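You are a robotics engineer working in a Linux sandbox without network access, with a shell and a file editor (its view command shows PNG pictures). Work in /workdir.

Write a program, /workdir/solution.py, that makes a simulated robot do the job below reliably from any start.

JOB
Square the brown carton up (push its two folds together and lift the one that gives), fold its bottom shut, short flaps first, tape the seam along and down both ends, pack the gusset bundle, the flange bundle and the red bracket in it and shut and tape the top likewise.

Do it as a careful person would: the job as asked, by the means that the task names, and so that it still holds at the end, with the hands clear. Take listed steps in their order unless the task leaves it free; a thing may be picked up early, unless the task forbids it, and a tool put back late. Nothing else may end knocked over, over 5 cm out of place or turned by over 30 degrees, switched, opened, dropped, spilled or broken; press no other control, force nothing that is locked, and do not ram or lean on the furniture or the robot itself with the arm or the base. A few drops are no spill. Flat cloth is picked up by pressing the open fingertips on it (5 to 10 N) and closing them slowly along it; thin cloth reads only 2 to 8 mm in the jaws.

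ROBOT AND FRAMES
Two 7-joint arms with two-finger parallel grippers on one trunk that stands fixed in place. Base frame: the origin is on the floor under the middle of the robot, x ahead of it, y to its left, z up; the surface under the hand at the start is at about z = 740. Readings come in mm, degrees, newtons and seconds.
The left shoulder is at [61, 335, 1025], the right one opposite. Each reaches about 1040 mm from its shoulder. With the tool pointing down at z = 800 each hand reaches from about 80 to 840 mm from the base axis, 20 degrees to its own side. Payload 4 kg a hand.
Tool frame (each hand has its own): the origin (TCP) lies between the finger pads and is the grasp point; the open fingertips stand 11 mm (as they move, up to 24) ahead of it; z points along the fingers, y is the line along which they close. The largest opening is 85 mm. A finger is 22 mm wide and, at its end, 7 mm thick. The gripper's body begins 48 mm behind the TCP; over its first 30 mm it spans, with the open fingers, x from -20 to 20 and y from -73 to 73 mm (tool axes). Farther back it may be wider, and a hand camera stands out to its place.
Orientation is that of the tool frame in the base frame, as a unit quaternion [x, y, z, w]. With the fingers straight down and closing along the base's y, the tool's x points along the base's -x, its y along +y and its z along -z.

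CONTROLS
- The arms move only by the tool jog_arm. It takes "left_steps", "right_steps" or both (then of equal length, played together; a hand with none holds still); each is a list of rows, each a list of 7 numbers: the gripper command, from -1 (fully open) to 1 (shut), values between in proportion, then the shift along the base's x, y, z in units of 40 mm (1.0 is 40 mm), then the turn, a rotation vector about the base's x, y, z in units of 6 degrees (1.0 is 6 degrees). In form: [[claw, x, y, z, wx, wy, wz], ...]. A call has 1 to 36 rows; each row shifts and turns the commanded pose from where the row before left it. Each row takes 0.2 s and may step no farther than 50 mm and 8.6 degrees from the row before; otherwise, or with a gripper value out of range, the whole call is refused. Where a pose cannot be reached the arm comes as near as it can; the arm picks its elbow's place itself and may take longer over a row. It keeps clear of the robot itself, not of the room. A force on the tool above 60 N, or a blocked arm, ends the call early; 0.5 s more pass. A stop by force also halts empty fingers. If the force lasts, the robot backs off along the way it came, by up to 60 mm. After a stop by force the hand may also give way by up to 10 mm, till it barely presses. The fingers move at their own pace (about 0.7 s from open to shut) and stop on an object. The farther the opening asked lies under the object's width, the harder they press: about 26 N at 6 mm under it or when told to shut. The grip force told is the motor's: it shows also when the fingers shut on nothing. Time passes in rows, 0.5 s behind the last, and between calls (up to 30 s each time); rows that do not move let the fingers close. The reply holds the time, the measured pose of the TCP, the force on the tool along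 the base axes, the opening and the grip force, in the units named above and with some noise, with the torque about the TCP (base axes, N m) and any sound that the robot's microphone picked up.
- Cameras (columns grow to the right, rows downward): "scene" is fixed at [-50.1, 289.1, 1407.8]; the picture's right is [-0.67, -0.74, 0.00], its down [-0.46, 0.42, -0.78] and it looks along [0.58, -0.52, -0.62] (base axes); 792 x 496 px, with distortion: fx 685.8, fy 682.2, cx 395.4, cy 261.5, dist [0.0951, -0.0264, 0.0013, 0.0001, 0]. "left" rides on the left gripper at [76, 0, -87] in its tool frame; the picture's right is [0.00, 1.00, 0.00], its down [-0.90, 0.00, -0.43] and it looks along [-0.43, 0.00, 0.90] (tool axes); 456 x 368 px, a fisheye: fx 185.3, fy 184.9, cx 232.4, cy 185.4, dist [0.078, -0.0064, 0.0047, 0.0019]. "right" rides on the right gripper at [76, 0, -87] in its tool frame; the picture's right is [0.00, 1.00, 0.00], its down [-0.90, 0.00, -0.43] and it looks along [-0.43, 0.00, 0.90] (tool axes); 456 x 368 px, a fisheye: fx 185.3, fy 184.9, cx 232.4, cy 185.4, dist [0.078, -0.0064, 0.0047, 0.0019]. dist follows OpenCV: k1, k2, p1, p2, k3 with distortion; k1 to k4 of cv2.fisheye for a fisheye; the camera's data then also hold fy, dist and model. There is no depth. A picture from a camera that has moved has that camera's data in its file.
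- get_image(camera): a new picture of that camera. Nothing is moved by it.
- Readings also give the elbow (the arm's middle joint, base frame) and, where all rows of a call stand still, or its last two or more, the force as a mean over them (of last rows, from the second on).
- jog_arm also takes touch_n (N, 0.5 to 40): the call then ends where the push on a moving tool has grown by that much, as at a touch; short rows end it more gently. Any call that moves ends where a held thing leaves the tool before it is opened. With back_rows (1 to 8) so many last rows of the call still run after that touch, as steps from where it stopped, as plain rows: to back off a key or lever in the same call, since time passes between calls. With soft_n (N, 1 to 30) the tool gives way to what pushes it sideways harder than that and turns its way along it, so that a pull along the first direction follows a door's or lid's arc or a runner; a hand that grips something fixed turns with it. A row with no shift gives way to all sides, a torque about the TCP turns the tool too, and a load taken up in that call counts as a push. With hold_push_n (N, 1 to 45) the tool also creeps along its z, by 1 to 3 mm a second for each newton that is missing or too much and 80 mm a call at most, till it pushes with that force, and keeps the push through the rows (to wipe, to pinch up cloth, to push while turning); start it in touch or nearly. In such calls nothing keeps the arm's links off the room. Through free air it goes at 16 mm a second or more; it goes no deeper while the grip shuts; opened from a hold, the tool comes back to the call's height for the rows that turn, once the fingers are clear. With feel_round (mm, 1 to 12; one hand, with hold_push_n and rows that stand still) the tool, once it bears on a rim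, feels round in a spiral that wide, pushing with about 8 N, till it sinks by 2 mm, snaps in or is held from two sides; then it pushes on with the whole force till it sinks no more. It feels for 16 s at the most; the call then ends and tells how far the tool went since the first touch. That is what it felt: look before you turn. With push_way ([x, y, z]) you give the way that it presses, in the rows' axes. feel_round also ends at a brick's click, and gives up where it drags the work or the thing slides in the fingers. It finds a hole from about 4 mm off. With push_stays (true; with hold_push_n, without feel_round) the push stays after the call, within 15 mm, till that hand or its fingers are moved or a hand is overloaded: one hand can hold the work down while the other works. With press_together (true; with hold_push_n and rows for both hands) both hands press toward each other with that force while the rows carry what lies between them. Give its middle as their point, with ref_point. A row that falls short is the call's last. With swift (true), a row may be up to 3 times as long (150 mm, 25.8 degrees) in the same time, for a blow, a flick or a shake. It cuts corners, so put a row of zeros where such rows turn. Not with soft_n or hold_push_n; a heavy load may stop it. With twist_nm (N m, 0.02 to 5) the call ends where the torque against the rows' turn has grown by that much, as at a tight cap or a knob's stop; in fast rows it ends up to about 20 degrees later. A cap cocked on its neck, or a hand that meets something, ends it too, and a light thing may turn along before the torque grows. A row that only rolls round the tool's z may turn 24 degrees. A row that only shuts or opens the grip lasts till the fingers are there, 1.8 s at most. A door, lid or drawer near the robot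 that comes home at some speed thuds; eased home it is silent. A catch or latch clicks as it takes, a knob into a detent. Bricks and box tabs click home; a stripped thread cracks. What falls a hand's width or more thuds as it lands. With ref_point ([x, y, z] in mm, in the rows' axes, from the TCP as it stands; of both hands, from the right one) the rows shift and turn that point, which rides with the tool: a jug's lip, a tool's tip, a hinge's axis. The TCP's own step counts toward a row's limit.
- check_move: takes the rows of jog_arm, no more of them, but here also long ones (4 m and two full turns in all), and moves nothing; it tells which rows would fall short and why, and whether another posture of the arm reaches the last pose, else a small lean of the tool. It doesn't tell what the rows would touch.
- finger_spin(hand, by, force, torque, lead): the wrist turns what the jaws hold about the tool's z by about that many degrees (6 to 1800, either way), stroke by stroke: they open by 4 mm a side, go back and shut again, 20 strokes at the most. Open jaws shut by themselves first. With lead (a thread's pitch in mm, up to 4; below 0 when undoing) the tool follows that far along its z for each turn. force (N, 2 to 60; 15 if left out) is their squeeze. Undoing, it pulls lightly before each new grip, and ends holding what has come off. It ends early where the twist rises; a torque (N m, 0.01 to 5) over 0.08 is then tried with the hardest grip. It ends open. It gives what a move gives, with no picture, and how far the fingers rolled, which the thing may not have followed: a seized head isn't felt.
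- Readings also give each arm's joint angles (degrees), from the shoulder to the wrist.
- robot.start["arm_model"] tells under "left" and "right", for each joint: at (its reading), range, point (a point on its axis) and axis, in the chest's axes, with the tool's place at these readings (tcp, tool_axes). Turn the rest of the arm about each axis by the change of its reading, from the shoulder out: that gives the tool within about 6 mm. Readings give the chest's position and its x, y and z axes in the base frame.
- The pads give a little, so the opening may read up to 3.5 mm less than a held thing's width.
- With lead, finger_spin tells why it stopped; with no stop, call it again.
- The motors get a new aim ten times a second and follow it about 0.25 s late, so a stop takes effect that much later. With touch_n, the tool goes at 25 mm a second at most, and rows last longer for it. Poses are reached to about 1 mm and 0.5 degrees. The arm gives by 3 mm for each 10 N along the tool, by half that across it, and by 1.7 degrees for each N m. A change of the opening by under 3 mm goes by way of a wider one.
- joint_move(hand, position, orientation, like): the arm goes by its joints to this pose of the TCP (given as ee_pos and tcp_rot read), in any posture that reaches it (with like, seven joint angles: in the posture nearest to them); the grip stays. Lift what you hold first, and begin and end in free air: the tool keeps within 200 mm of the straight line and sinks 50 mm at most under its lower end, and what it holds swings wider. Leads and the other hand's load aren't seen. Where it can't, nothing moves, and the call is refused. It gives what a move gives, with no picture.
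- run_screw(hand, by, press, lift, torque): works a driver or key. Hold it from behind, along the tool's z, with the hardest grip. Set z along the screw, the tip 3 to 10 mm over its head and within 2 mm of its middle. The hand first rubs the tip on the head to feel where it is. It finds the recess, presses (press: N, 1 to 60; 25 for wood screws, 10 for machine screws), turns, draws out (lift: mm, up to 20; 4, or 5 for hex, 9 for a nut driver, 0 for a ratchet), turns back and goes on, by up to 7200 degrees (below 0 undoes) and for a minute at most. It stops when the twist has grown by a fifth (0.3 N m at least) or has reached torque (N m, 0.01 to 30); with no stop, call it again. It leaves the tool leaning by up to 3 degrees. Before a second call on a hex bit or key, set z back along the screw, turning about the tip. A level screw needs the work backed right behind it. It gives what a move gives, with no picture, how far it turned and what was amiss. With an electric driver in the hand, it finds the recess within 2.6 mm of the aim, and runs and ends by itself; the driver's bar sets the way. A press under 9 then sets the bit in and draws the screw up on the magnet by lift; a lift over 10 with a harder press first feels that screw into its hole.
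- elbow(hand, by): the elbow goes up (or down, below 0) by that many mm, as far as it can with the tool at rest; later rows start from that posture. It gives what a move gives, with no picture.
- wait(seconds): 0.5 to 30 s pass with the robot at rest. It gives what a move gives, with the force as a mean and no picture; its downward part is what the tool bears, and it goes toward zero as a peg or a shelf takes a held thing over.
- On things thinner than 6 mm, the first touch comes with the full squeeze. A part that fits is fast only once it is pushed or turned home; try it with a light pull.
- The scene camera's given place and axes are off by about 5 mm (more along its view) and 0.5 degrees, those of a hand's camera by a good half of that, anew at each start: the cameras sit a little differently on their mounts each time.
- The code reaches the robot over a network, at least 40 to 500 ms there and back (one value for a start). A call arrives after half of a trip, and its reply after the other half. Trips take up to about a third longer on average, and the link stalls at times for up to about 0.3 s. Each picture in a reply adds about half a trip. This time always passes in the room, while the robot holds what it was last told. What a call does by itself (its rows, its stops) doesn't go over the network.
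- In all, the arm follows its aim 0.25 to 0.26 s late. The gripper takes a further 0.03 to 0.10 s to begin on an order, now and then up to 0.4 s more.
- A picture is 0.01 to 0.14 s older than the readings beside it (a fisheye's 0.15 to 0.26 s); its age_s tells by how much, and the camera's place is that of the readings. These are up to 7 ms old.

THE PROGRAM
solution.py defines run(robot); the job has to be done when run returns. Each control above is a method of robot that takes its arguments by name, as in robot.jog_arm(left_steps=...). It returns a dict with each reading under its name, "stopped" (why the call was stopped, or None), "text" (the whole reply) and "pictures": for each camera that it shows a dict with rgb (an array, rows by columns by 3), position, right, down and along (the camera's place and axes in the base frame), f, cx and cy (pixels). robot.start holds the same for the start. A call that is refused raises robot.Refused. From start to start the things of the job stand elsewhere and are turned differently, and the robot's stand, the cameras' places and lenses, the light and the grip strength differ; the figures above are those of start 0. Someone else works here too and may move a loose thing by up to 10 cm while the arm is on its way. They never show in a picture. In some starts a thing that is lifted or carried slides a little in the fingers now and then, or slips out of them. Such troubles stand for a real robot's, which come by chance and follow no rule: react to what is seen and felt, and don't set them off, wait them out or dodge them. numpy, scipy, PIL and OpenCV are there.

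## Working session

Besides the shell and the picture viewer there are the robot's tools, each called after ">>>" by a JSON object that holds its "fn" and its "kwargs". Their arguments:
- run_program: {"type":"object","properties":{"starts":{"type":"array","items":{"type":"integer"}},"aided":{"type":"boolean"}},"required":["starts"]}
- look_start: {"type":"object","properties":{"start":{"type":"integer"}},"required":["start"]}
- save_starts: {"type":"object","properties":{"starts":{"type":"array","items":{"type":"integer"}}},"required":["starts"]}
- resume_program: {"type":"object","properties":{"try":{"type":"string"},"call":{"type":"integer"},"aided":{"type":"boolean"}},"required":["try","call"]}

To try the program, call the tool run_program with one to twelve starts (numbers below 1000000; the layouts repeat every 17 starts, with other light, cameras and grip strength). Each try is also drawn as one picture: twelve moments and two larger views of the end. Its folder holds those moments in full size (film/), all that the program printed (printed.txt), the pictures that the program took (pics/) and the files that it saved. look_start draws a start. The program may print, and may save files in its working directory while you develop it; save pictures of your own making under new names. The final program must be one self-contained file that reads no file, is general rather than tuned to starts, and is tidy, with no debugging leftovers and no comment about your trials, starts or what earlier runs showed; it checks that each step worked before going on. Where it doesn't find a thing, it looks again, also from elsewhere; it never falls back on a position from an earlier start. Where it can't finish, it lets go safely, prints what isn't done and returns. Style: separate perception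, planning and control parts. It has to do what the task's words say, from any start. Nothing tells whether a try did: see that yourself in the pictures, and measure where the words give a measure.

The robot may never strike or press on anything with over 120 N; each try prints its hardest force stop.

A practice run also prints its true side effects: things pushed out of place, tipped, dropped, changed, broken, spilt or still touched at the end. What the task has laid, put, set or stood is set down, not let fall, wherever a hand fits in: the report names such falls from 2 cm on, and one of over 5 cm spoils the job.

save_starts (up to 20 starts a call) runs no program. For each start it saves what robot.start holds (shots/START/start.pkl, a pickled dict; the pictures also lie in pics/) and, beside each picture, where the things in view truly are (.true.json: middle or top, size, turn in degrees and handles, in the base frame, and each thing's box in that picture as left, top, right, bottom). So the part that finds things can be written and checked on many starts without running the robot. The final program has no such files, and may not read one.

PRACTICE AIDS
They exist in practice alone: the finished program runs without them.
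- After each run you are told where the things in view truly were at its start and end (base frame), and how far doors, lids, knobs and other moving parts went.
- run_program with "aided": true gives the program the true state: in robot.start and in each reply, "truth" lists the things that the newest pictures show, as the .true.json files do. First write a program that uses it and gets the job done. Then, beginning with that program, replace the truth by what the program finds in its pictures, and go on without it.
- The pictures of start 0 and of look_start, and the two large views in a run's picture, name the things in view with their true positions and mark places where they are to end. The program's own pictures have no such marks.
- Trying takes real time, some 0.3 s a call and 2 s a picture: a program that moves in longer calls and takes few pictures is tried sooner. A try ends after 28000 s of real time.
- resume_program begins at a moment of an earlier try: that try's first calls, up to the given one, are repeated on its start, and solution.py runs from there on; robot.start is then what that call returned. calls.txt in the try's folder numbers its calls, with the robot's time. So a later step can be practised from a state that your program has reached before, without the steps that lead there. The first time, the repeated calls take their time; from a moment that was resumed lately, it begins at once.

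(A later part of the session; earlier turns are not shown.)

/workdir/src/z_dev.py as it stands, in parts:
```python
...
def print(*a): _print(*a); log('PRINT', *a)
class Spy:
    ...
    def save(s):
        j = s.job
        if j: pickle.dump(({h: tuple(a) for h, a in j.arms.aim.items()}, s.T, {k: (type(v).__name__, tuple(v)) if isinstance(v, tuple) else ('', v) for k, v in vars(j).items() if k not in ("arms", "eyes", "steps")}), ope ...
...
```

View /workdir/runs/054_start14/film.png

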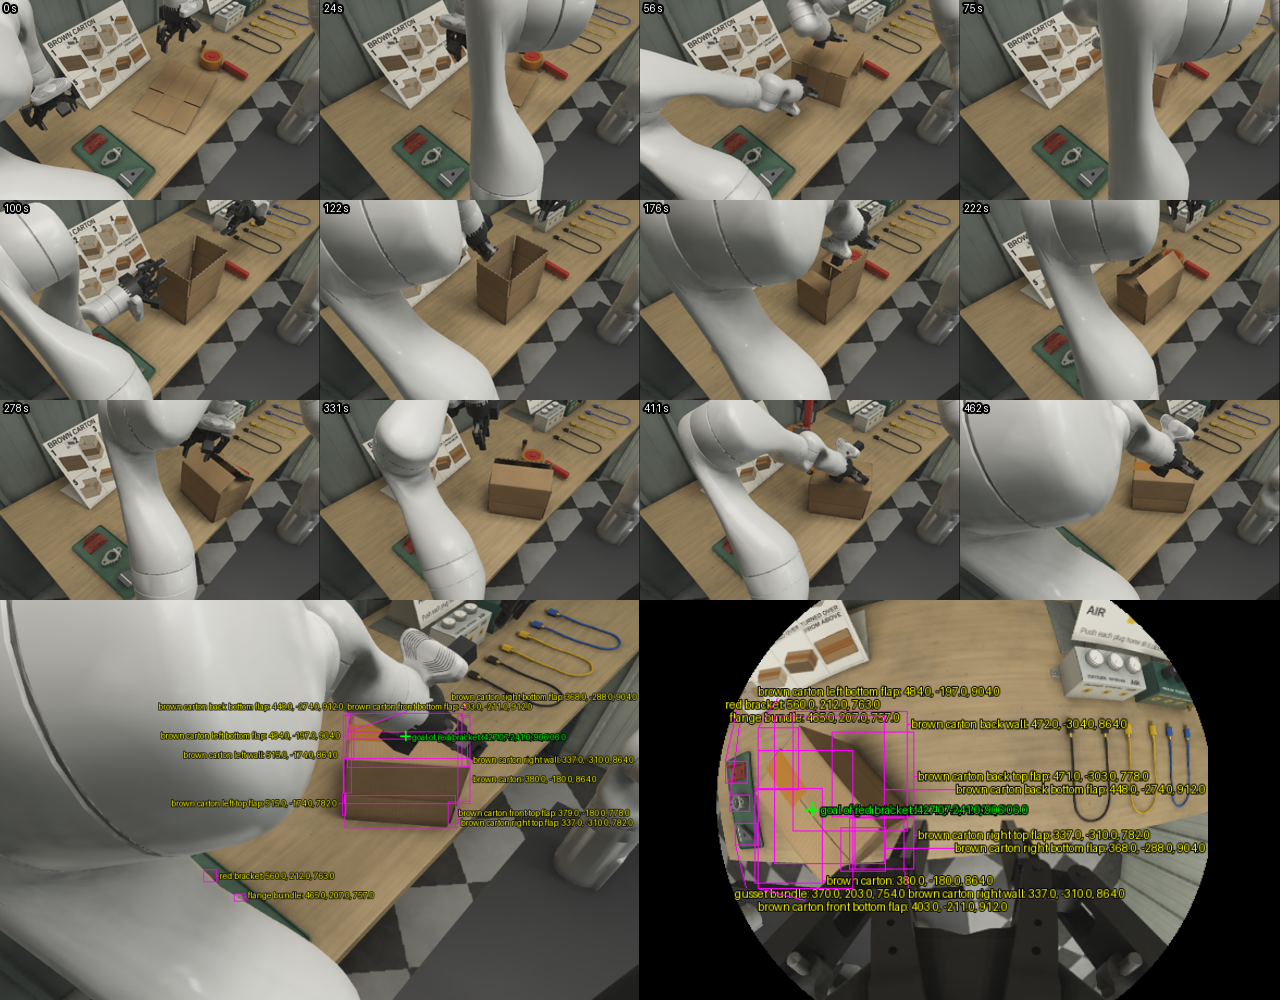

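```bash
cd /workdir; sed -n '/step 4 tape the bottom from call 94/,$p' runs/054_start14/log.txt | sed -E 's/Place\(origin=array//; s/np.float64//; s/<lay_tape//; s/<tape//' | cut -c1-170 | sed -n '8,100p'
```

```text
[102] search<find_carton joint_move 286s | r [434 -242 1075] F[0.1 -0.5 -0.2] g55/0 q[-29 18 -57 88 15 82 -15] 
[103] search<find_carton 290s | l [397 140 1074] F[0.3 -0.2 0.8] g85/0 q[-20 45 -102 88 -135 -99 103] | r [434 -242 1075] F[1. 1.2 -0.4] g85/0 q[-29 18 -57 88 15 82 -15] 
[104] search<find_carton 292s | l [397 140 1074] F[0. -0.4 0.1] g85/0 q[-20 45 -102 88 -135 -99 103] | r [434 -242 1075] F[0.4 0. 0.2] g85/0 q[-29 18 -57 88 15 82 -15] 
[105] search<find_carton 293s | l [400 145 1076] F[0. 0.5 0.4] g85/0 q[-21 45 -102 88 -136 -100 104] | r [434 -242 1075] F[0.5 -0.2 -0.1] g85/0 q[-29 18 -57 88 15 82 -15]
   carton (([ 383.5, -268.5,  864. ]), yaw=(-14.222469614465524)), Shape(lying=False, shear=87.4, short=96.5, long=52.9))
[107] reach_carton<slide_to 299s | l [225 -184 1075] F[-0.8 0.4 0.5] g55/0 q[64 42 -37 48 -148 -104 -74] | r [531 -302 1075] F[-0.3 0.4 0.2] g55/0 q[-12 34 -40 62 26 101 
[108] reach_carton<slide_to 301s | l [238 -235 999] F[0.1 0.2 -0.3] g55/0 q[66 51 -35 44 -145 -99 -74] | r [533 -303 998] F[0.1 0.5 -0.6] g55/0 q[-14 37 -40 73 27 89 -40]
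   carton (([ 383.5, -268.5,  864. ]), yaw=(-14.222469614465524)), Shape(lying=False, shear=87.4, short=96.5, long=52.9))
[111] reach_carton<slide_to 302s | l [238 -235 999] F[0.1 -0.1 0. ] g55/0 q[66 51 -35 44 -145 -99 -74] | r [533 -303 998] F[0.1 0. -0.4] g55/0 q[-14 37 -40 73 27 89 -40] 
[112] descend<slide_to 308s | l [245 -236 904] F[0.5 0. -0.5] g55/0 q[64 54 -35 55 -143 -86 -79] | r [522 -299 905] F[-1. 0.5 -0.4] g55/0 q[-14 41 -39 85 30 75 -46] 
[113] slide_to 310s | l [260 -240 903] F[-5.3 1.9 0.8] g56/1 q[63 56 -35 53 -143 -87 -77] | r [507 -296 905] F[6.2 -1.6 0. ] g55/0 q[-14 39 -39 88 30 73 -47] 
[114] slide_to 317s | l [519 -144 903] F[2.4 2. 0.5] g56/0 q[19 65 -70 57 -126 -78 78] | r [308 -284 904] F[-2.9 -1.4 -0.7] g55/0 q[-23 7 -20 132 -14 43 -136] 
[115] slide_to 318s | l [519 -144 903] F[2.5 1.3 0.5] g56/0 q[19 65 -70 57 -126 -78 78] | r [309 -284 904] F[-1.6 -0.9 -0.1] g55/0 q[-23 7 -20 132 -14 43 -136] 
[116] slide_to 320s | l [532 -135 903] F[0.1 -0.4 -0.4] g56/0 q[18 65 -70 56 -126 -78 80] | r [293 -293 904] F[0.1 0.2 -0.1] g55/0 q[-25 5 -19 135 -15 43 -132] 
[117] slide_to 322s | l [532 -135 903] F[-0.7 0.7 -0.7] g56/0 q[18 65 -70 56 -126 -78 80] | r [293 -293 904] F[-1. 0.8 0.3] g55/0 q[-25 5 -19 135 -15 43 -132] 
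[118] slide_to 323s | l [539 -131 1001] F[-0.4 0. -0.1] g56/0 q[22 60 -72 42 -128 -90 86] | r [286 -298 998] F[0.8 -0.1 -0.5] g55/0 q[-27 -7 -16 123 -15 66 -132] 
[119] search<take_gun 324s | l [508 -104 1076] F[-0.4 0.4 -0.6] g56/0 q[19 53 -75 44 -132 -96 84] | r [284 -297 1078] F[-0.1 0.5 0.2] g55/0 q[-30 -12 -17 111 -15 83 -133]
[120] search<take_gun joint_move 331s | r [430 -529 1075] F[-0.5 -0.5 -0.3] g55/0 q[-60 21 -46 82 15 84 -13] 
[121] search<take_gun 333s | l [402 144 1076] F[-0.2 -0.1 -0.5] g85/0 q[-21 42 -97 87 -138 -97 108] | r [430 -529 1075] F[0. 0.8 0.5] g85/0 q[-60 21 -46 82 15 84 -13] 
[122] search<take_gun 335s | l [402 144 1075] F[-0.8 -0.1 -0.4] g85/0 q[-21 42 -97 87 -138 -97 108] | r [430 -529 1075] F[0.1 0.9 -0.6] g85/0 q[-60 21 -46 82 15 84 -13] 
   gun ([481.0, -478.0, 769.0], -6.0, 0)
[124] take_gun joint_move 339s | r [394 -487 1075] F[0.4 0.3 0.6] g85/0 q[-107 32 -112 107 36 67 -18] 
[125] take_gun 340s | r [394 -487 1075] F[0.1 -0.2 -0.1] g45/0 q[-107 32 -112 107 36 67 -18] 
[126] take_gun 342s | r [396 -488 875] F[0. 0.4 -0.3] g45/0 q[-84 34 -72 132 63 30 -39] 
   gun ([481.0, -478.0, 769.0], -6.0, 0)
[128] take_gun 344s | r [414 -490 827] F[-0.5 0.4 -0.4] g45/0 q[-71 37 -56 132 82 23 -56] 
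[129] take_gun 345s | r [410 -488 830] F[-0.3 0.4 -0.1] g45/0 q[-72 36 -56 133 80 23 -55] 
[130] descend<take_gun 349s | r [430 -490 774] F[0.7 1.1 -0.1] g45/0 q[-64 47 -50 132 106 27 -78] 
[131] take_gun 351s | r [430 -490 775] F[0.4 -0.8 1.8] g22/4 q[-65 47 -50 133 107 27 -79] 
[132] take_gun 354s | r [491 -495 892] F[-0.3 0. -2.5] g22/5 q[-70 38 -66 116 58 38 -35] 
[133] take_gun 356s | r [491 -495 892] F[0.1 -0.1 -3.9] g22/20 q[-70 38 -66 116 58 38 -35] 
[134] take_gun 358s | r [489 -497 1014] F[0.1 0.5 -4.1] g22/20 q[-81 33 -83 104 41 56 -20] 
   hold 55.5 [-60.  -17.   12.2]
[136] lay_tape joint_move 370s | l [372 -152 1074] F[-0.9 0. 0.2] g85/0 q[54 38 -8 46 5 95 -2] 
[137] lay_tape 370s | l [372 -152 1074] F[0.1 -0.3 -1. ] g85/0 q[54 39 -8 46 5 95 -2] 
[138] lay_tape 372s | l [372 -152 1074] F[0.3 0.2 -0.1] g85/0 q[54 38 -8 46 5 95 -2] 
   carton (([ 413.9, -212.6,  864. ]), yaw=-147.0), Shape(lying=False, shear=89.2, short=96.5, long=52.9))
[140] lay_tape 375s | l [284 -111 1075] F[0. -0.8 -0.9] g85/0 q[-2 16 -49 110 -48 41 91] 
[141] lay_tape 376s | l [286 -112 1010] F[0. 0.6 0.6] g85/0 q[-1 25 -51 116 -52 29 102] 
[142] lay_tape 378s | l [283 -110 1005] F[-0.7 0.3 -0.2] g85/0 q[-2 26 -52 117 -52 28 104] 
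[143] lay_tape 381s | r [417 -437 1157] F[0.1 -0.1 -4.1] g22/20 q[-90 50 -90 81 -3 88 -38] 
[144] lay_tape 386s | r [560 -127 1057] F[0.1 0.2 -3.9] g22/21 q[-16 50 -56 54 6 94 -84] 
   hold 56.0 [-60.6 -15.6  11.9]
[146] lay_tape 387s | r [560 -127 1057] F[-0.1 0.1 -4.4] g22/20 q[-15 50 -56 53 6 94 -85] 
[147] lay_tape 388s | r [565 -128 1054] F[0.6 0.6 -4.2] g22/20 q[-14 51 -56 52 6 95 -84] 
[148] lay_tape 390s | l [366 -237 1007] F[-0.1 -0.5 -0.1] g85/0 q[22 38 -35 90 -38 33 85] 
[149] hold_shut 393s | l [366 -238 932] F[-0.7 -0.7 9.2] g86/0 q[19 46 -40 95 -41 22 95] 
[150] hold_shut 394s | l [366 -238 928] F[0.3 -0.4 16. ] g86/1 q[19 47 -40 95 -41 22 95] 
[151] lay_tape wait 396s | l [366 -238 928] F[0. 0. 15.8] g86/1 q[19 47 -40 95 -41 22 95] | r [564 -128 1054] F[0.5 -0.1 -5.1] g22/21 q[-14 51 -56 52 6 95 -84] 
[152] press 399s | r [543 -142 1055] F[2. 1.2 -3.9] g22/21 q[-20 49 -58 59 5 91 -84] 
[153] press 401s | r [541 -144 1055] F[2.8 1.4 -4.9] g22/21 q[-20 48 -58 60 5 90 -84] 
[154] press 402s | r [539 -145 1056] F[3.4 2.3 -5.6] g22/20 q[-21 48 -59 62 5 89 -83] 
[155] press 404s | r [537 -146 1056] F[4.6 2.3 -4.2] g23/21 q[-22 47 -59 63 5 89 -83] 
[156] press 407s | r [536 -148 1084] F[4.7 3.2 -4.9] g23/20 q[-21 46 -59 59 4 93 -84] !! heard: rip
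[157] press 409s | r [536 -148 1112] F[5.1 3.4 -3.8] g23/20 q[-20 45 -58 54 3 97 -85] !! heard: rip
[158] press 411s | r [534 -150 1124] F[2.6 1.6 -2.7] g22/21 q[-19 45 -58 51 2 100 -86] !! heard: rip
[159] press 413s | r [533 -150 1124] F[4.1 2. -1.5] g22/21 q[-19 45 -60 52 3 100 -86] 
[160] press 414s | r [530 -150 1127] F[3.5 2. -0.6] g22/21 q[-19 45 -60 52 3 100 -86] 
[161] press 416s | r [523 -154 1128] F[-0.2 1. 2.5] g22/20 q[-20 44 -60 52 3 101 -87] 
[162] press 419s | r [500 -170 1128] F[0.8 -0.4 4.5] g22/20 q[-25 41 -61 59 1 99 -85] !! heard: rip
[163] press 421s | r [470 -190 1128] F[-0.1 0. 2.9] g22/21 q[-31 38 -62 66 -2 97 -83] !! heard: rip
[164] leave_top 424s | l [292 -127 992] F[0. -0.6 -0.2] g85/0 q[0 30 -53 116 -49 24 101] !! heard: snap
[165] press 428s | r [423 -220 1127] F[-0.5 -0.9 -1.9] g23/21 q[-48 31 -69 80 -6 90 -73] 
[166] press 430s | r [424 -221 1126] F[0.1 0. -0.6] g23/20 q[-48 31 -69 80 -6 90 -73] 
[167] press 431s | r [424 -221 1126] F[0.7 0.1 -0.8] g23/20 q[-48 31 -69 80 -6 90 -73] 
[168] press 433s | r [424 -221 1126] F[1. 0.2 -1.9] g23/21 q[-48 31 -69 80 -6 90 -73] 
[169] press 435s | r [424 -221 1125] F[0.5 0.1 -2.3] g23/20 q[-48 31 -69 81 -6 90 -73] 
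[170] press 437s | r [423 -222 1125] F[1.4 -0.4 -0.4] g23/20 q[-49 31 -69 81 -6 89 -73] 
[171] press 438s | r [423 -222 1125] F[0.7 -0.1 -0.9] g23/20 q[-49 31 -69 81 -6 89 -73] 
[172] press 440s | r [422 -221 1124] F[0. -0.6 -1. ] g23/20 q[-49 31 -69 81 -6 89 -73] 
[173] press 442s | r [422 -222 1124] F[-0.3 -0.5 -0.2] g23/20 q[-49 31 -69 81 -6 89 -73] 
[174] put_gun_back 444s | r [442 -306 1096] F[0.5 0.2 -0.5] g0/15 q[-58 30 -74 84 6 85 -53] !! stopped in row 6 (right hand): the held thing left the tool; the commanded 
[175] put_gun_back 446s | r [484 -493 1037] F[0.5 0.5 0.1] g0/15 q[-82 29 -84 102 35 58 -16] !! heard: thud
[176] put_gun_back 448s | r [481 -493 914] F[0.1 -0.1 -0.8] g0/15 q[-72 34 -67 116 50 38 -28] 
[177] put_gun_back 450s | r [482 -495 896] F[-0.2 0.4 0.4] g0/15 q[-70 35 -64 117 53 35 -30] 
[178] put_gun_back 452s | r [482 -495 896] F[0.7 0.4 -0.2] g20/0 q[-70 35 -64 117 53 35 -30] 
[179] put_gun_back 456s | r [421 -488 788] F[-0.2 0.6 -0.5] g20/0 q[-58 38 -38 134 108 15 -82] 
[180] put_gun_back 458s | r [421 -488 788] F[-0.6 -0.2 0.8] g45/0 q[-58 38 -38 134 108 15 -82] 
[181] put_gun_back 460s | r [397 -485 854] F[0.5 0.4 0.2] g45/0 q[-72 28 -53 134 61 17 -36] 
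PRINT Trying to tape the bottom: the roller does not bear on the carton.
[182] back_off 462s | l [291 -127 1076] F[0.2 -0.7 -0.4] g85/0 q[0 19 -50 107 -44 39 88] | r [397 -486 1073] F[0.3 -0.6 -0.2] g45/0 q[-112 26 -108 108 27 62 -8] 
PRINT Not done: tape the bottom, turn it over, pack the gusset bundle, pack the flange bundle, pack the red bracket, fold the short top flaps, fold the long top flaps, ta
```

```bash
cd /workdir; sed -n '1,24p' runs/054_start1/log.txt | sed -E 's/Place\(origin=array//; s/np.float64//; s/ g[0-9]+\/[0-9]+//g' | cut -c1-200; sed -n '/step 1 /,/step 2 /p' runs/054_start14/log.txt | grep -E "carry|REFUSED" | sed -E 's/ g[0-9]+\/[0-9]+//g' | cut -c1-190
```

```text
=== step 0 square the carton up from call 0
[1] search<find_carton 1s | l [375 38 1074] F[0.5 -0.2 -0.1] q[37 17 -8 82 2 82 135] 
[2] search<find_carton joint_move 9s | r [400 -179 1075] F[-0.5 0.7 0. ] q[-21 17 -60 90 14 82 -15] 
[3] search<find_carton 14s | l [402 144 1075] F[0.1 -0.1 -0.1] q[45 11 20 90 -4 80 -24] | r [399 -178 1075] F[0.6 -0.3 0.4] q[-21 17 -60 90 14 82 -15] 
[4] search<find_carton 16s | l [402 144 1075] F[-1.1 -0.3 -0.4] q[45 11 20 90 -4 80 -24] | r [399 -178 1075] F[0.4 -0.5 0. ] q[-21 17 -60 90 14 82 -15] 
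   carton (([ 365., -205.,  740.]), yaw=-97.0), Shape(lying=True, shear=2.0, short=0.0, long=0.0))
[6] reach_carton<square joint_move 27s | r [330 -490 1075] F[-0.4 0. -0.2] q[-91 42 -112 99 -141 -97 62] 
[7] reach_carton<square 30s | l [384 -69 1075] F[0. -0.7 -0.5] q[68 30 31 64 -15 90 -123] | r [330 -490 1075] F[-0.3 1.1 -0.6] q[-91 42 -112 99 -141 -97 62] 
[8] reach_carton<square 32s | l [383 -70 865] F[-0.5 0.2 1. ] q[68 40 28 88 -21 57 -117] | r [329 -490 866] F[-0.2 -1.2 -0.5] q[-83 54 -90 125 -120 -71 47] 
   carton (([ 365., -205.,  740.]), yaw=-97.0), Shape(lying=True, shear=2.0, short=0.0, long=0.0))
[11] reach_carton<square 34s | l [383 -70 865] F[0. 0.2 -0.1] q[68 40 28 88 -21 57 -117] | r [329 -490 866] F[0. 0.9 -0.1] q[-83 54 -90 125 -120 -71 47] 
[12] descend<square 39s | l [381 -77 766] F[0.1 -0.5 -0.9] q[66 49 24 92 -26 45 -114] | r [330 -483 764] F[0.4 0.3 0.1] q[-75 64 -74 131 -101 -62 34] 
[13] square 42s | l [382 -87 766] F[1.3 25.2 8.6] q[67 51 25 88 -24 49 -117] | r [331 -474 764] F[-2.1 -26.7 2.4] q[-72 63 -74 132 -100 -63 29] 
[14] square 44s | l [382 -92 765] F[1.2 15.2 7.4] q[67 51 25 88 -25 48 -116] | r [332 -473 810] F[-1.7 -10.6 1.5] q[-76 59 -81 130 -110 -65 36] 
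[15] square 51s | l [367 -206 763] F[-0.2 5.4 -6.6] q[7 77 -58 104 -46 -9 -56] | r [346 -353 886] F[-1.9 -9. 24. ] q[-2 52 -56 117 -125 -99 -8] 
[16] square 54s | r [345 -364 924] F[0.7 -0.8 0. ] q[-6 46 -60 117 -127 -100 -2] 
[17] square 56s | l [368 -179 864] F[0.2 -0.8 0. ] q[8 54 -50 108 -55 6 -63] | r [346 -363 984] F[0.1 -0.5 -1.1] q[-8 36 -59 114 -132 -103 9] 
[18] search<find_carton 59s | l [370 -181 1074] F[-0.9 -0.1 -0.2] q[19 25 -29 94 -45 41 -97] | r [344 -363 1074] F[-0.2 -0.5 0.3] q[-8 23 -55 105 -137 -108 26] 
REFUSED joint_move it found no way there; nothing moved
[19] search<find_carton 68s | l [391 48 1075] F[-0.1 -0.3 -0.3] q[12 14 -24 88 -8 72 -58] | r [312 -360 1074] F[-0.8 0.3 0. ] q[-21 -6 -28 108 -168 -81 -115] 
[20] search<find_carton 71s | l [400 136 1075] F[0.2 -0.1 -0.4] q[9 12 -25 88 4 80 -36] | r [300 -360 1074] F[0. -0.1 -0.2] q[15 -10 16 110 -175 -80 -176] !! right hand out of reach, approached as far
[21] search<find_carton 72s | l [400 140 1075] F[-1. 0. -0.3] q[9 12 -25 89 5 80 -35] | r [301 -361 1074] F[0.2 -1.1 0.4] q[15 -10 16 110 -175 -80 -175] !! right hand out of reach, approached as far a
[22] search<find_carton 73s | l [399 142 1075] F[0.2 0.4 -0.7] q[9 12 -25 88 5 80 -34] | r [300 -362 1074] F[-0.9 -0.6 -0.1] q[15 -10 17 110 -176 -80 -175] !! right hand out of reach, approached as fa
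[23] search<find_carton 74s | l [399 144 1075] F[0.1 -0.7 0.3] q[9 12 -25 88 5 81 -34] | r [300 -362 1074] F[-0.4 0.4 -0.3] q[15 -10 17 110 -176 -80 -175] !! right hand out of reach, approached as far
[23] reach_carton<carry joint_move 69s | l [486 -118 1075] F[0.2 0.1 0.7] q[48 21 21 93 -57 46 -101] 
[24] reach_carton<carry joint_move 74s | r [550 -436 1075] F[0.4 0.3 -0.7] q[-45 57 -54 41 0 113 -73] 
[25] reach_carton<carry 75s | l [487 -118 1075] F[-0.3 -0.4 0.3] q[48 21 21 93 -57 46 -101] | r [550 -437 1075] F[-0.7 -0.5 0.2] q[-45 57 -54 41 0 114 -73] 
[26] reach_carton<carry 77s | l [488 -116 936] F[-0.1 0.8 0.4] q[40 32 10 105 -81 34 -70] | r [576 -451 937] F[0.7 -0.3 0.4] q[-45 67 -51 46 5 102 -65] 
[29] reach_carton<carry 79s | l [488 -116 936] F[0.3 0.8 0.8] q[40 32 10 105 -81 34 -70] | r [576 -451 937] F[0.1 -0.1 0.6] q[-45 67 -51 46 5 102 -65] 
[30] descend<carry 84s | l [490 -132 826] F[-0.6 0.1 0.2] q[40 45 8 107 -106 34 -43] | r [571 -437 826] F[0.5 0.2 0.5] q[-46 73 -48 55 9 89 -61] 
[31] carry<stand_up 86s | l [498 -155 825] F[-4.1 11. 3.9] q[40 47 7 102 -103 32 -48] | r [566 -416 827] F[2.3 -11.3 -0.8] q[-46 71 -48 60 8 84 -63] 
[32] carry<stand_up 94s | l [442 -62 870] F[1.3 13. -1.4] q[8 68 -5 111 -99 85 -91] | r [441 -327 872] F[-0.5 -12.5 -0.4] q[-59 76 -32 92 -33 82 -124] 
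[33] carry<stand_up 95s | l [442 -61 863] F[0. 12.7 1.5] q[8 69 -5 110 -99 85 -90] | r [441 -327 864] F[1.5 -11.1 6.3] q[-58 78 -32 91 -33 83 -123] 
[34] carry<stand_up 96s | l [440 -58 863] F[0.9 1.2 1. ] q[8 69 -4 111 -98 86 -90] | r [439 -332 863] F[0.3 -0.8 0. ] q[-58 77 -31 90 -33 84 -123] !! stopped in row 3 (right hand): the held 
[35] carry<stand_up 98s | l [441 -33 861] F[0. 0.6 -0.3] q[6 69 -3 111 -95 87 -89] | r [441 -357 863] F[0.2 -0.7 0.2] q[-59 77 -30 87 -32 88 -124] 
[36] carry<stand_up 100s | l [441 -16 1032] F[0.1 -0.3 0.1] q[3 44 -3 118 -93 87 -108] | r [438 -373 1032] F[0.1 0.1 -0.3] q[-64 59 -37 90 -39 97 -136] 
```

```bash
cd /workdir; for n in 031 032 033 034 035; do echo "=== $n"; sed -n '/^def run/,$p' runs/${n}_*/solution.py | cut -c1-200 | head -12 | tail -9; grep -E "beta|grip|tight|droop" runs/${n}_*/log.txt | sed -E "s/ e=\[[^]]*\] er=[0-9.]+//g; s/t=[0-9.]+ \| //" | cut -c1-130 | head -16; done; ls runs/054_start14/film
```

```text
=== 031
def run(robot):
    c=setup(robot); c.restore(29,134); c.pic('right')
    o,cx=np.array([456.5,-143.5,864.]),heading(-91.5); cy=np.cross(Z,cx)
    G=gun_grasp(107.8); G=(np.array([-132,-19.3,.4]),G[1])
    for k in range(3): c.wait(3)
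    def gun(a,z,al=90,**kw):
        c.go(right=gun_pose(o+cx*a+Z*z,al,cx,G),**dict(dict(speed=30,turn=15,hold=3,tag=f'{a} {z} {al}'),**kw)); log('   roller',roller(c,G)-o)
    gun(-35,56); c.wait(2); gun(-35,59); c.wait(3); gun(-35,61); c.wait(3); gun(-35,63); c.wait(3); c.pic('scene'); gun(-25,63); c.wait(2); c.pic('scene')
=== 032
    G=gun_grasp(107.8); G=(np.array([-132,-19.3,.4]),G[1])
    for k in range(4): c.wait(1.5); flaps(c)
    p,R,g=hold_pose(o,cx,70,0,30,85)
    for q in (p,p-cy*40,p-cy*110,p-cy*130-cx*90): c.go(left=(q,R,g),speed=100,hold=3); log(c.force('right'))
    for k in range(2): c.wait(1.5)
    def gun(a,z,al=90,**kw):
        c.go(right=gun_pose(o+cx*a+Z*z,al,cx,G),**dict(dict(speed=30,turn=15,hold=3,tag=f'{a} {z} {al}'),**kw)); log('   roller',roller(c,G)-o)
    for a in (-38,-30,-20,-10,10): gun(a,56); c.wait(1)
    c.pic('scene')
=== 033
    g=c.T['red tape gun']; o=np.array(g['centre'],float); Rg=rot(Z,g['yaw']); x=-113
    p,R=gun_at(o,Rg,gun_grasp(10,x,1))
    c.to(right=(p+Z*60,R,opening(50))); c.go(right=(p,R),speed=60,hold=2)
    c.go(right=(p,R,opening(21)),hold=4,tag='grip')
    tip=np.array([152,-50,-29.]); T=o+Rg@tip
    for k in range(1,9):
        Ra=Rg@rot(Y,k*10)
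        c.go(right=gun_at(T-Ra@tip,Ra,gun_grasp(10+100*k/8,x+max(0,k-4)*1.5,1)),speed=80,turn=25,hold=2,tag='pivot'); grasp_truth(c)
    p,R=c.cmd['right']
[5] grip r p=[ 367.9 -476.6  770. ] F=[-0.2  0.4 -0.1] M=[-0.05, 0.02, 0.03] op=22.2 gf=1.7  
beta 22.9 grip at [-113.5  -18.     4. ]
beta 34.5 grip at [-115.5  -17.2    7. ]
beta 46.3 grip at [-119.2  -16.2    9.1]
beta 57.4 grip at [-122.5  -15.7   11.2]
beta 69.2 grip at [-125.6  -16.2    9.3]
beta 79.2 grip at [-127.3  -15.2    9.4]
beta 88.4 grip at [-128.8  -15.2    6.9]
beta 93.6 grip at [-128.8  -16.2    6. ]
beta 91.1 grip at [-128.1  -13.2    6.6]
beta 87.8 grip at [-128.5  -11.9    7.7]
[16] tight r p=[ 617.4 -503.6  989.6] F=[ 0.  -0.4 -1.3] M=[-0.38, -0.08, -0.06] op=22.8 gf=18.7  
beta 94.1 grip at [-128.3  -16.4    5.7]
beta 94.4 grip at [-132.2  -16.     4.5]
=== 034
    g=c.T['red tape gun']; o=np.array(g['centre'],float); Rg=rot(Z,g['yaw']); x=-48
    p,R=gun_at(o,Rg,gun_grasp(24,x,4))
    c.to(right=(p-R[:,2]*70,R,opening(45))); c.go(right=(p,R),speed=60,hold=2); log(c.joints('right'))
    c.go(right=(p,R,1),hold=4,tag='grip'); c.pic('right'); G=grasp_truth(c)
    tip=np.array([152,-50,-29.]); T=o+Rg@tip
    for k in (20,40,55):
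        Ra=Rg@rot(Y,k); c.go(right=gun_at(T-Ra@tip,Ra,G),speed=80,turn=25,hold=2,tag='pitch'); grasp_truth(c)
    c.go(right=(c.cmd['right'][0]+Z*70,),speed=100); G=grasp_truth(c); log(c.joints('right'))
    s=heading(-135); P=np.array([500,-430,830.]); c.to(right=gun_pose(P,70,s,G),speed=120,turn=25); log(c.joints('right')); c.pic('right')
[5] grip r p=[ 431.7 -483.2  772.4] F=[-0.3 -0.2  1.1] M=[-0.06, -0.06, -0.01] op=22.2 gf=21.2  
beta 24.0 grip at [-48.8 -17.4   3.4]
beta 24.0 grip at [-49.  -17.4   3.7]
beta 26.0 grip at [-50.  -17.3   3.4]
beta 27.1 grip at [-49.9 -17.2   3.2]
beta 27.7 grip at [-50.2 -17.5   3.3]
beta 29.2 grip at [-51.3 -17.1   2.3]
=== 035
def run(robot):
    c=setup(robot); c.restore(21,88)
    o,cx=standing(c); log(o,cx)
    turn_carton(c,o,-91,np.array([412,-215,864.]),-148)
    c.go(left=(np.array([430,50,1080.]),),right=(np.array([400,-400,1060.]),),hold=2); c.pic('scene'); flaps(c); log(standing(c),c.joints('left'),c.joints('right'))
    R=frame(-Z,X); jmove(c,'right',np.array([420,-520,1020.]),R); c.pic('right')
    G=take_gun(c)
[103] grip r p=[ 407.5 -515.2  773.9] F=[ 0.1  1.  -0.6] M=[0.01, 0.0, 0.04] op=22.1 gf=11.1  
beta 20.1 grip at [-47.8 -17.8   4.9]
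[104] droop r p=[ 415.5 -512.6  807.2] F=[-0.1 -0.9 -3.3] M=[-0.14, -0.01, 0.01] op=22.1 gf=10.1  
beta 31.1 grip at [-51.2 -16.9   3.4]
[105] droop r p=[ 429.1 -509.9  839.7] F=[ 0.6 -1.3 -2.8] M=[-0.14, 0.01, -0.04] op=22.1 gf=10.3  
beta 40.5 grip at [-54.  -17.1   4. ]
[106] droop r p=[ 448.  -505.7  868.8] F=[ 0.4  0.1 -3.5] M=[-0.18, 0.25, -0.03] op=22.1 gf=10.3  
beta 47.4 grip at [-55.5 -17.2   2.6]
[107] droop r p=[ 466.5 -500.6  889.4] F=[ 0.4  0.4 -4.5] M=[-0.12, 0.23, -0.06] op=22.1 gf=10.1  
beta 48.1 grip at [-55.5 -17.1   2.6]
[108] tight r p=[ 466.7 -500.1  889.5] F=[-0.3 -0.7 -4.1] M=[-0.14, 0.26, 0.0] op=22.1 gf=34.4  
beta 47.9 grip at [-56.3 -17.5   2.5]
00_0s.png
01_24s.png
02_56s.png
03_75s.png
04_100s.png
05_122s.png
06_176s.png
07_222s.png
08_278s.png
09_331s.png
10_411s.png
11_462s.png
```

```bash
cd /workdir; python3 - <<'EOF'
from PIL import Image
import glob
ims=[Image.open('runs/054_start14/ds/135.png'),Image.open('runs/054_start14/ds/145.png'),Image.open(sorted(glob.glob('runs/036_start10/pics/*right.png'))[-1])]
W=Image.new('RGB',(456*3,368+400))
for i,m in enumerate(ims): W.paste(m,(456*i,0))
fs=sorted(glob.glob('runs/054_start14/film/*')); print(fs[-6:])
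for i,f in enumerate(fs[10:12]): W.paste(Image.open(f).crop((350,0,792,330)).resize((536,400)),(540*i,368))
W.save('v/m.png')
EOF
```

```text
['runs/054_start14/film/06_176s.png', 'runs/054_start14/film/07_222s.png', 'runs/054_start14/film/08_278s.png', 'runs/054_start14/film/09_331s.png', 'runs/054_start14/film/10_411s.png', 'runs/054_start14/film/11_462s.png']
```

View /workdir/v/m.png

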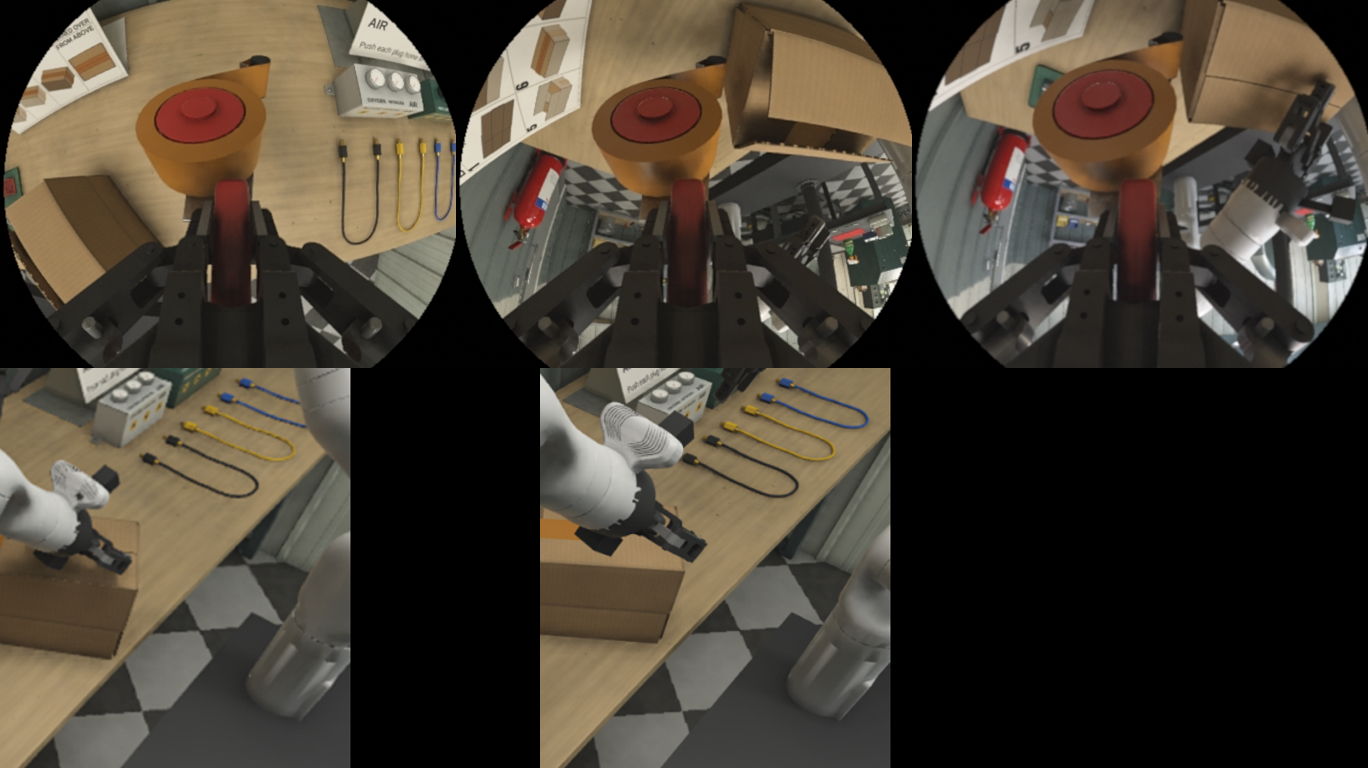

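```bash
cd /workdir; ls; wc -l src/*; cat build.sh; cat src/a_base.py src/b_dims.py src/c_see.py
```

```text
__pycache__
build.sh
cam.py
crop.py
dev.py
fake.py
kin.py
lay.py
lg.sh
lgs.sh
mont.py
off.py
pics
runs
shots
sm.sh
solution.py
src
st.py
start0
sweep.py
t.py
tp.py
v
  115 src/a_base.py
   39 src/b_dims.py
   12 src/c_see.py
  135 src/d_arm.py
  241 src/e_paths.py
  188 src/f_control.py
  357 src/g_steps.py
  106 src/z_dev.py
 1193 total
#!/bin/bash
# build.sh [test file]: final program without an argument, else with the dev tail and the test
cd /workdir
cat src/[a-y]_*.py > solution.py
if [ -n "$1" ]; then cat src/z_dev.py "$1" >> solution.py; fi
python3 -m py_compile solution.py
"""Erect a flat carton, tape its bottom, pack three goods in it, then shut and tape its top.

Parts: geometry helpers and dimensions, perception (pictures to poses), planning (poses to
hand paths and arm postures), control (paths to robot calls) and the steps of the job.
Lengths are in mm, angles in degrees, forces in N; poses are in the robot's base frame.
"""
from collections import namedtuple
from functools import partial
from itertools import product

import cv2
import numpy as np
from scipy import ndimage, optimize
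from scipy.spatial.transform import Rotation

# =============================================================================================
# Geometry
# =============================================================================================
X, Y, Z = np.eye(3)
HANDS = ("left", "right")
END = {"left": -1, "right": 1}      # the end of the carton's long axis that each hand serves

Pose = namedtuple("Pose", "p R gap", defaults=[None])    # gap: opening asked for, None to keep


class Trouble(Exception):
    """A step of the job did not work."""


def sin(deg):
    return np.sin(np.radians(deg))


def cos(deg):
    return np.cos(np.radians(deg))


def unit(v):
    return np.asarray(v, float) / np.linalg.norm(v)


def heading(deg):
    return np.array([cos(deg), sin(deg), 0.0])


def heading_of(v):
    return np.degrees(np.arctan2(v[1], v[0]))


def nearest_turn(angle, to, period=360):
    """The angle, changed by whole periods to lie as near to `to` as it can."""
    return to + (angle - to + period / 2) % period - period / 2


def rot(axis, deg):
    x, y, z = axis
    k = np.array([[0, -z, y], [z, 0, -x], [-y, x, 0]])
    return np.eye(3) + sin(deg) * k + (1 - cos(deg)) * k @ k


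def turn_between(r0, r1):
    """Rotation vector in degrees that takes the axes r0 to r1."""
    return Rotation.from_matrix(r1 @ r0.T).as_rotvec(degrees=True)


def axes(z, x):
    """Axes with this z, and their x as near to the given one as it can be."""
    z = unit(z)
    x = unit(x - z * (x @ z))
    return np.column_stack([x, np.cross(z, x), z])


def placed(point, R, local, gap=None):
    """Hand pose that puts the tool-frame point `local` at `point`."""
    return Pose(point - R @ np.asarray(local, float), R, gap)


def shifted(pose, by):
    return pose._replace(p=pose.p + by)


def between(a, b, k):
    turn = Rotation.from_rotvec(k * turn_between(a.R, b.R), degrees=True).as_matrix()
    return Pose(a.p + k * (b.p - a.p), turn @ a.R, b.gap)


class Place(namedtuple("Place", "origin yaw")):
    """Where a thing stands: a point of it and the heading of its long axis."""

    @property
    def along(self):
        return heading(self.yaw)

    @property
    def across(self):
        return heading(self.yaw + 90)

    @property
    def R(self):
        return rot(Z, self.yaw)

    def at(self, along=0.0, across=0.0, up=0.0):
        return self.origin + self.R @ [along, across, up]

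    def local(self, point):
        return (point - self.origin) @ self.R

    def moved(self, along=0.0, across=0.0, up=0.0):
        return Place(self.at(along, across, up), self.yaw)

    def agrees(self, other, mm, deg):
        return (np.linalg.norm(self.origin - other.origin) < mm
                and abs(nearest_turn(self.yaw - other.yaw, 0)) < deg)


# =============================================================================================
# Dimensions
# =============================================================================================
BENCH = 740.0
CLEAR_HEIGHT = 1075.0       # hands at this height pass over everything on the bench
FINGER_HALF = 11.0          # half the width of a finger
FULL_GAP = 85.0

# The carton, between the middles of its boards. Its long axis points to the right hand's end.
# While it lies on a wall, its Place is on the bench under that wall's middle; once it stands,
# its Place is the middle of its body.
LENGTH, WIDTH, BOARD, FLAP = 220.0, 150.0, 4.0, 76.0
HALF_LENGTH, HALF_WIDTH = 114.0, 79.0               # to the outer faces
SHORT_HINGE, LONG_HINGE, TOP, FLOOR = 44.0, 48.0, 50.0, -42.0   # heights over the middle
ON_FLAPS, UPRIGHT = BENCH + LONG_HINGE + FLAP, BENCH + TOP      # heights of the middle

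# lying: on a wall, else standing; shear: angle between neighbouring walls;
# short, long: how far the upper flaps are folded in.
Shape = namedtuple("Shape", "lying shear short long", defaults=[90.0, 0.0, 0.0])
FLAT, OPEN = Shape(True, 2.0), Shape(False)

# Where both arms reach well: to fold, pack and turn over, and to run the gun along the seam.
FOLDING_SPOT = Place(np.array([440.0, -195.0, 0.0]), -90.0)
TAPING_SPOT = Place(np.array([412.0, -215.0, 0.0]), -148.0)

# The tape gun in its own frame: x along the handle to the roller, z up while it lies.
GUN_HEIGHT = 29.0
ROLLER, ROLLER_RADIUS = np.array([141.5, -50.5, 0.0]), 12.0
GUN_TIP = np.array([152.0, -50.0, -GUN_HEIGHT])
HANDLE_Y = -17.5

# grip_along, grip_up: where the fingertips take it; slot: its place along the carton.
Good = namedtuple("Good", "name grip_along grip_up slot symmetric")
GOODS = (Good("gusset bundle", -25.0, 5.0, 56.0, False),
         Good("flange bundle", 0.0, 5.0, -52.0, True),
         Good("red bracket", 0.0, 12.0, 2.0, True))
TRAY_TOP = BENCH + 5


# =============================================================================================
# Perception
# =============================================================================================
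class View:
    def __init__(self, picture):
        self.picture = picture


class Eyes:
    pass
```

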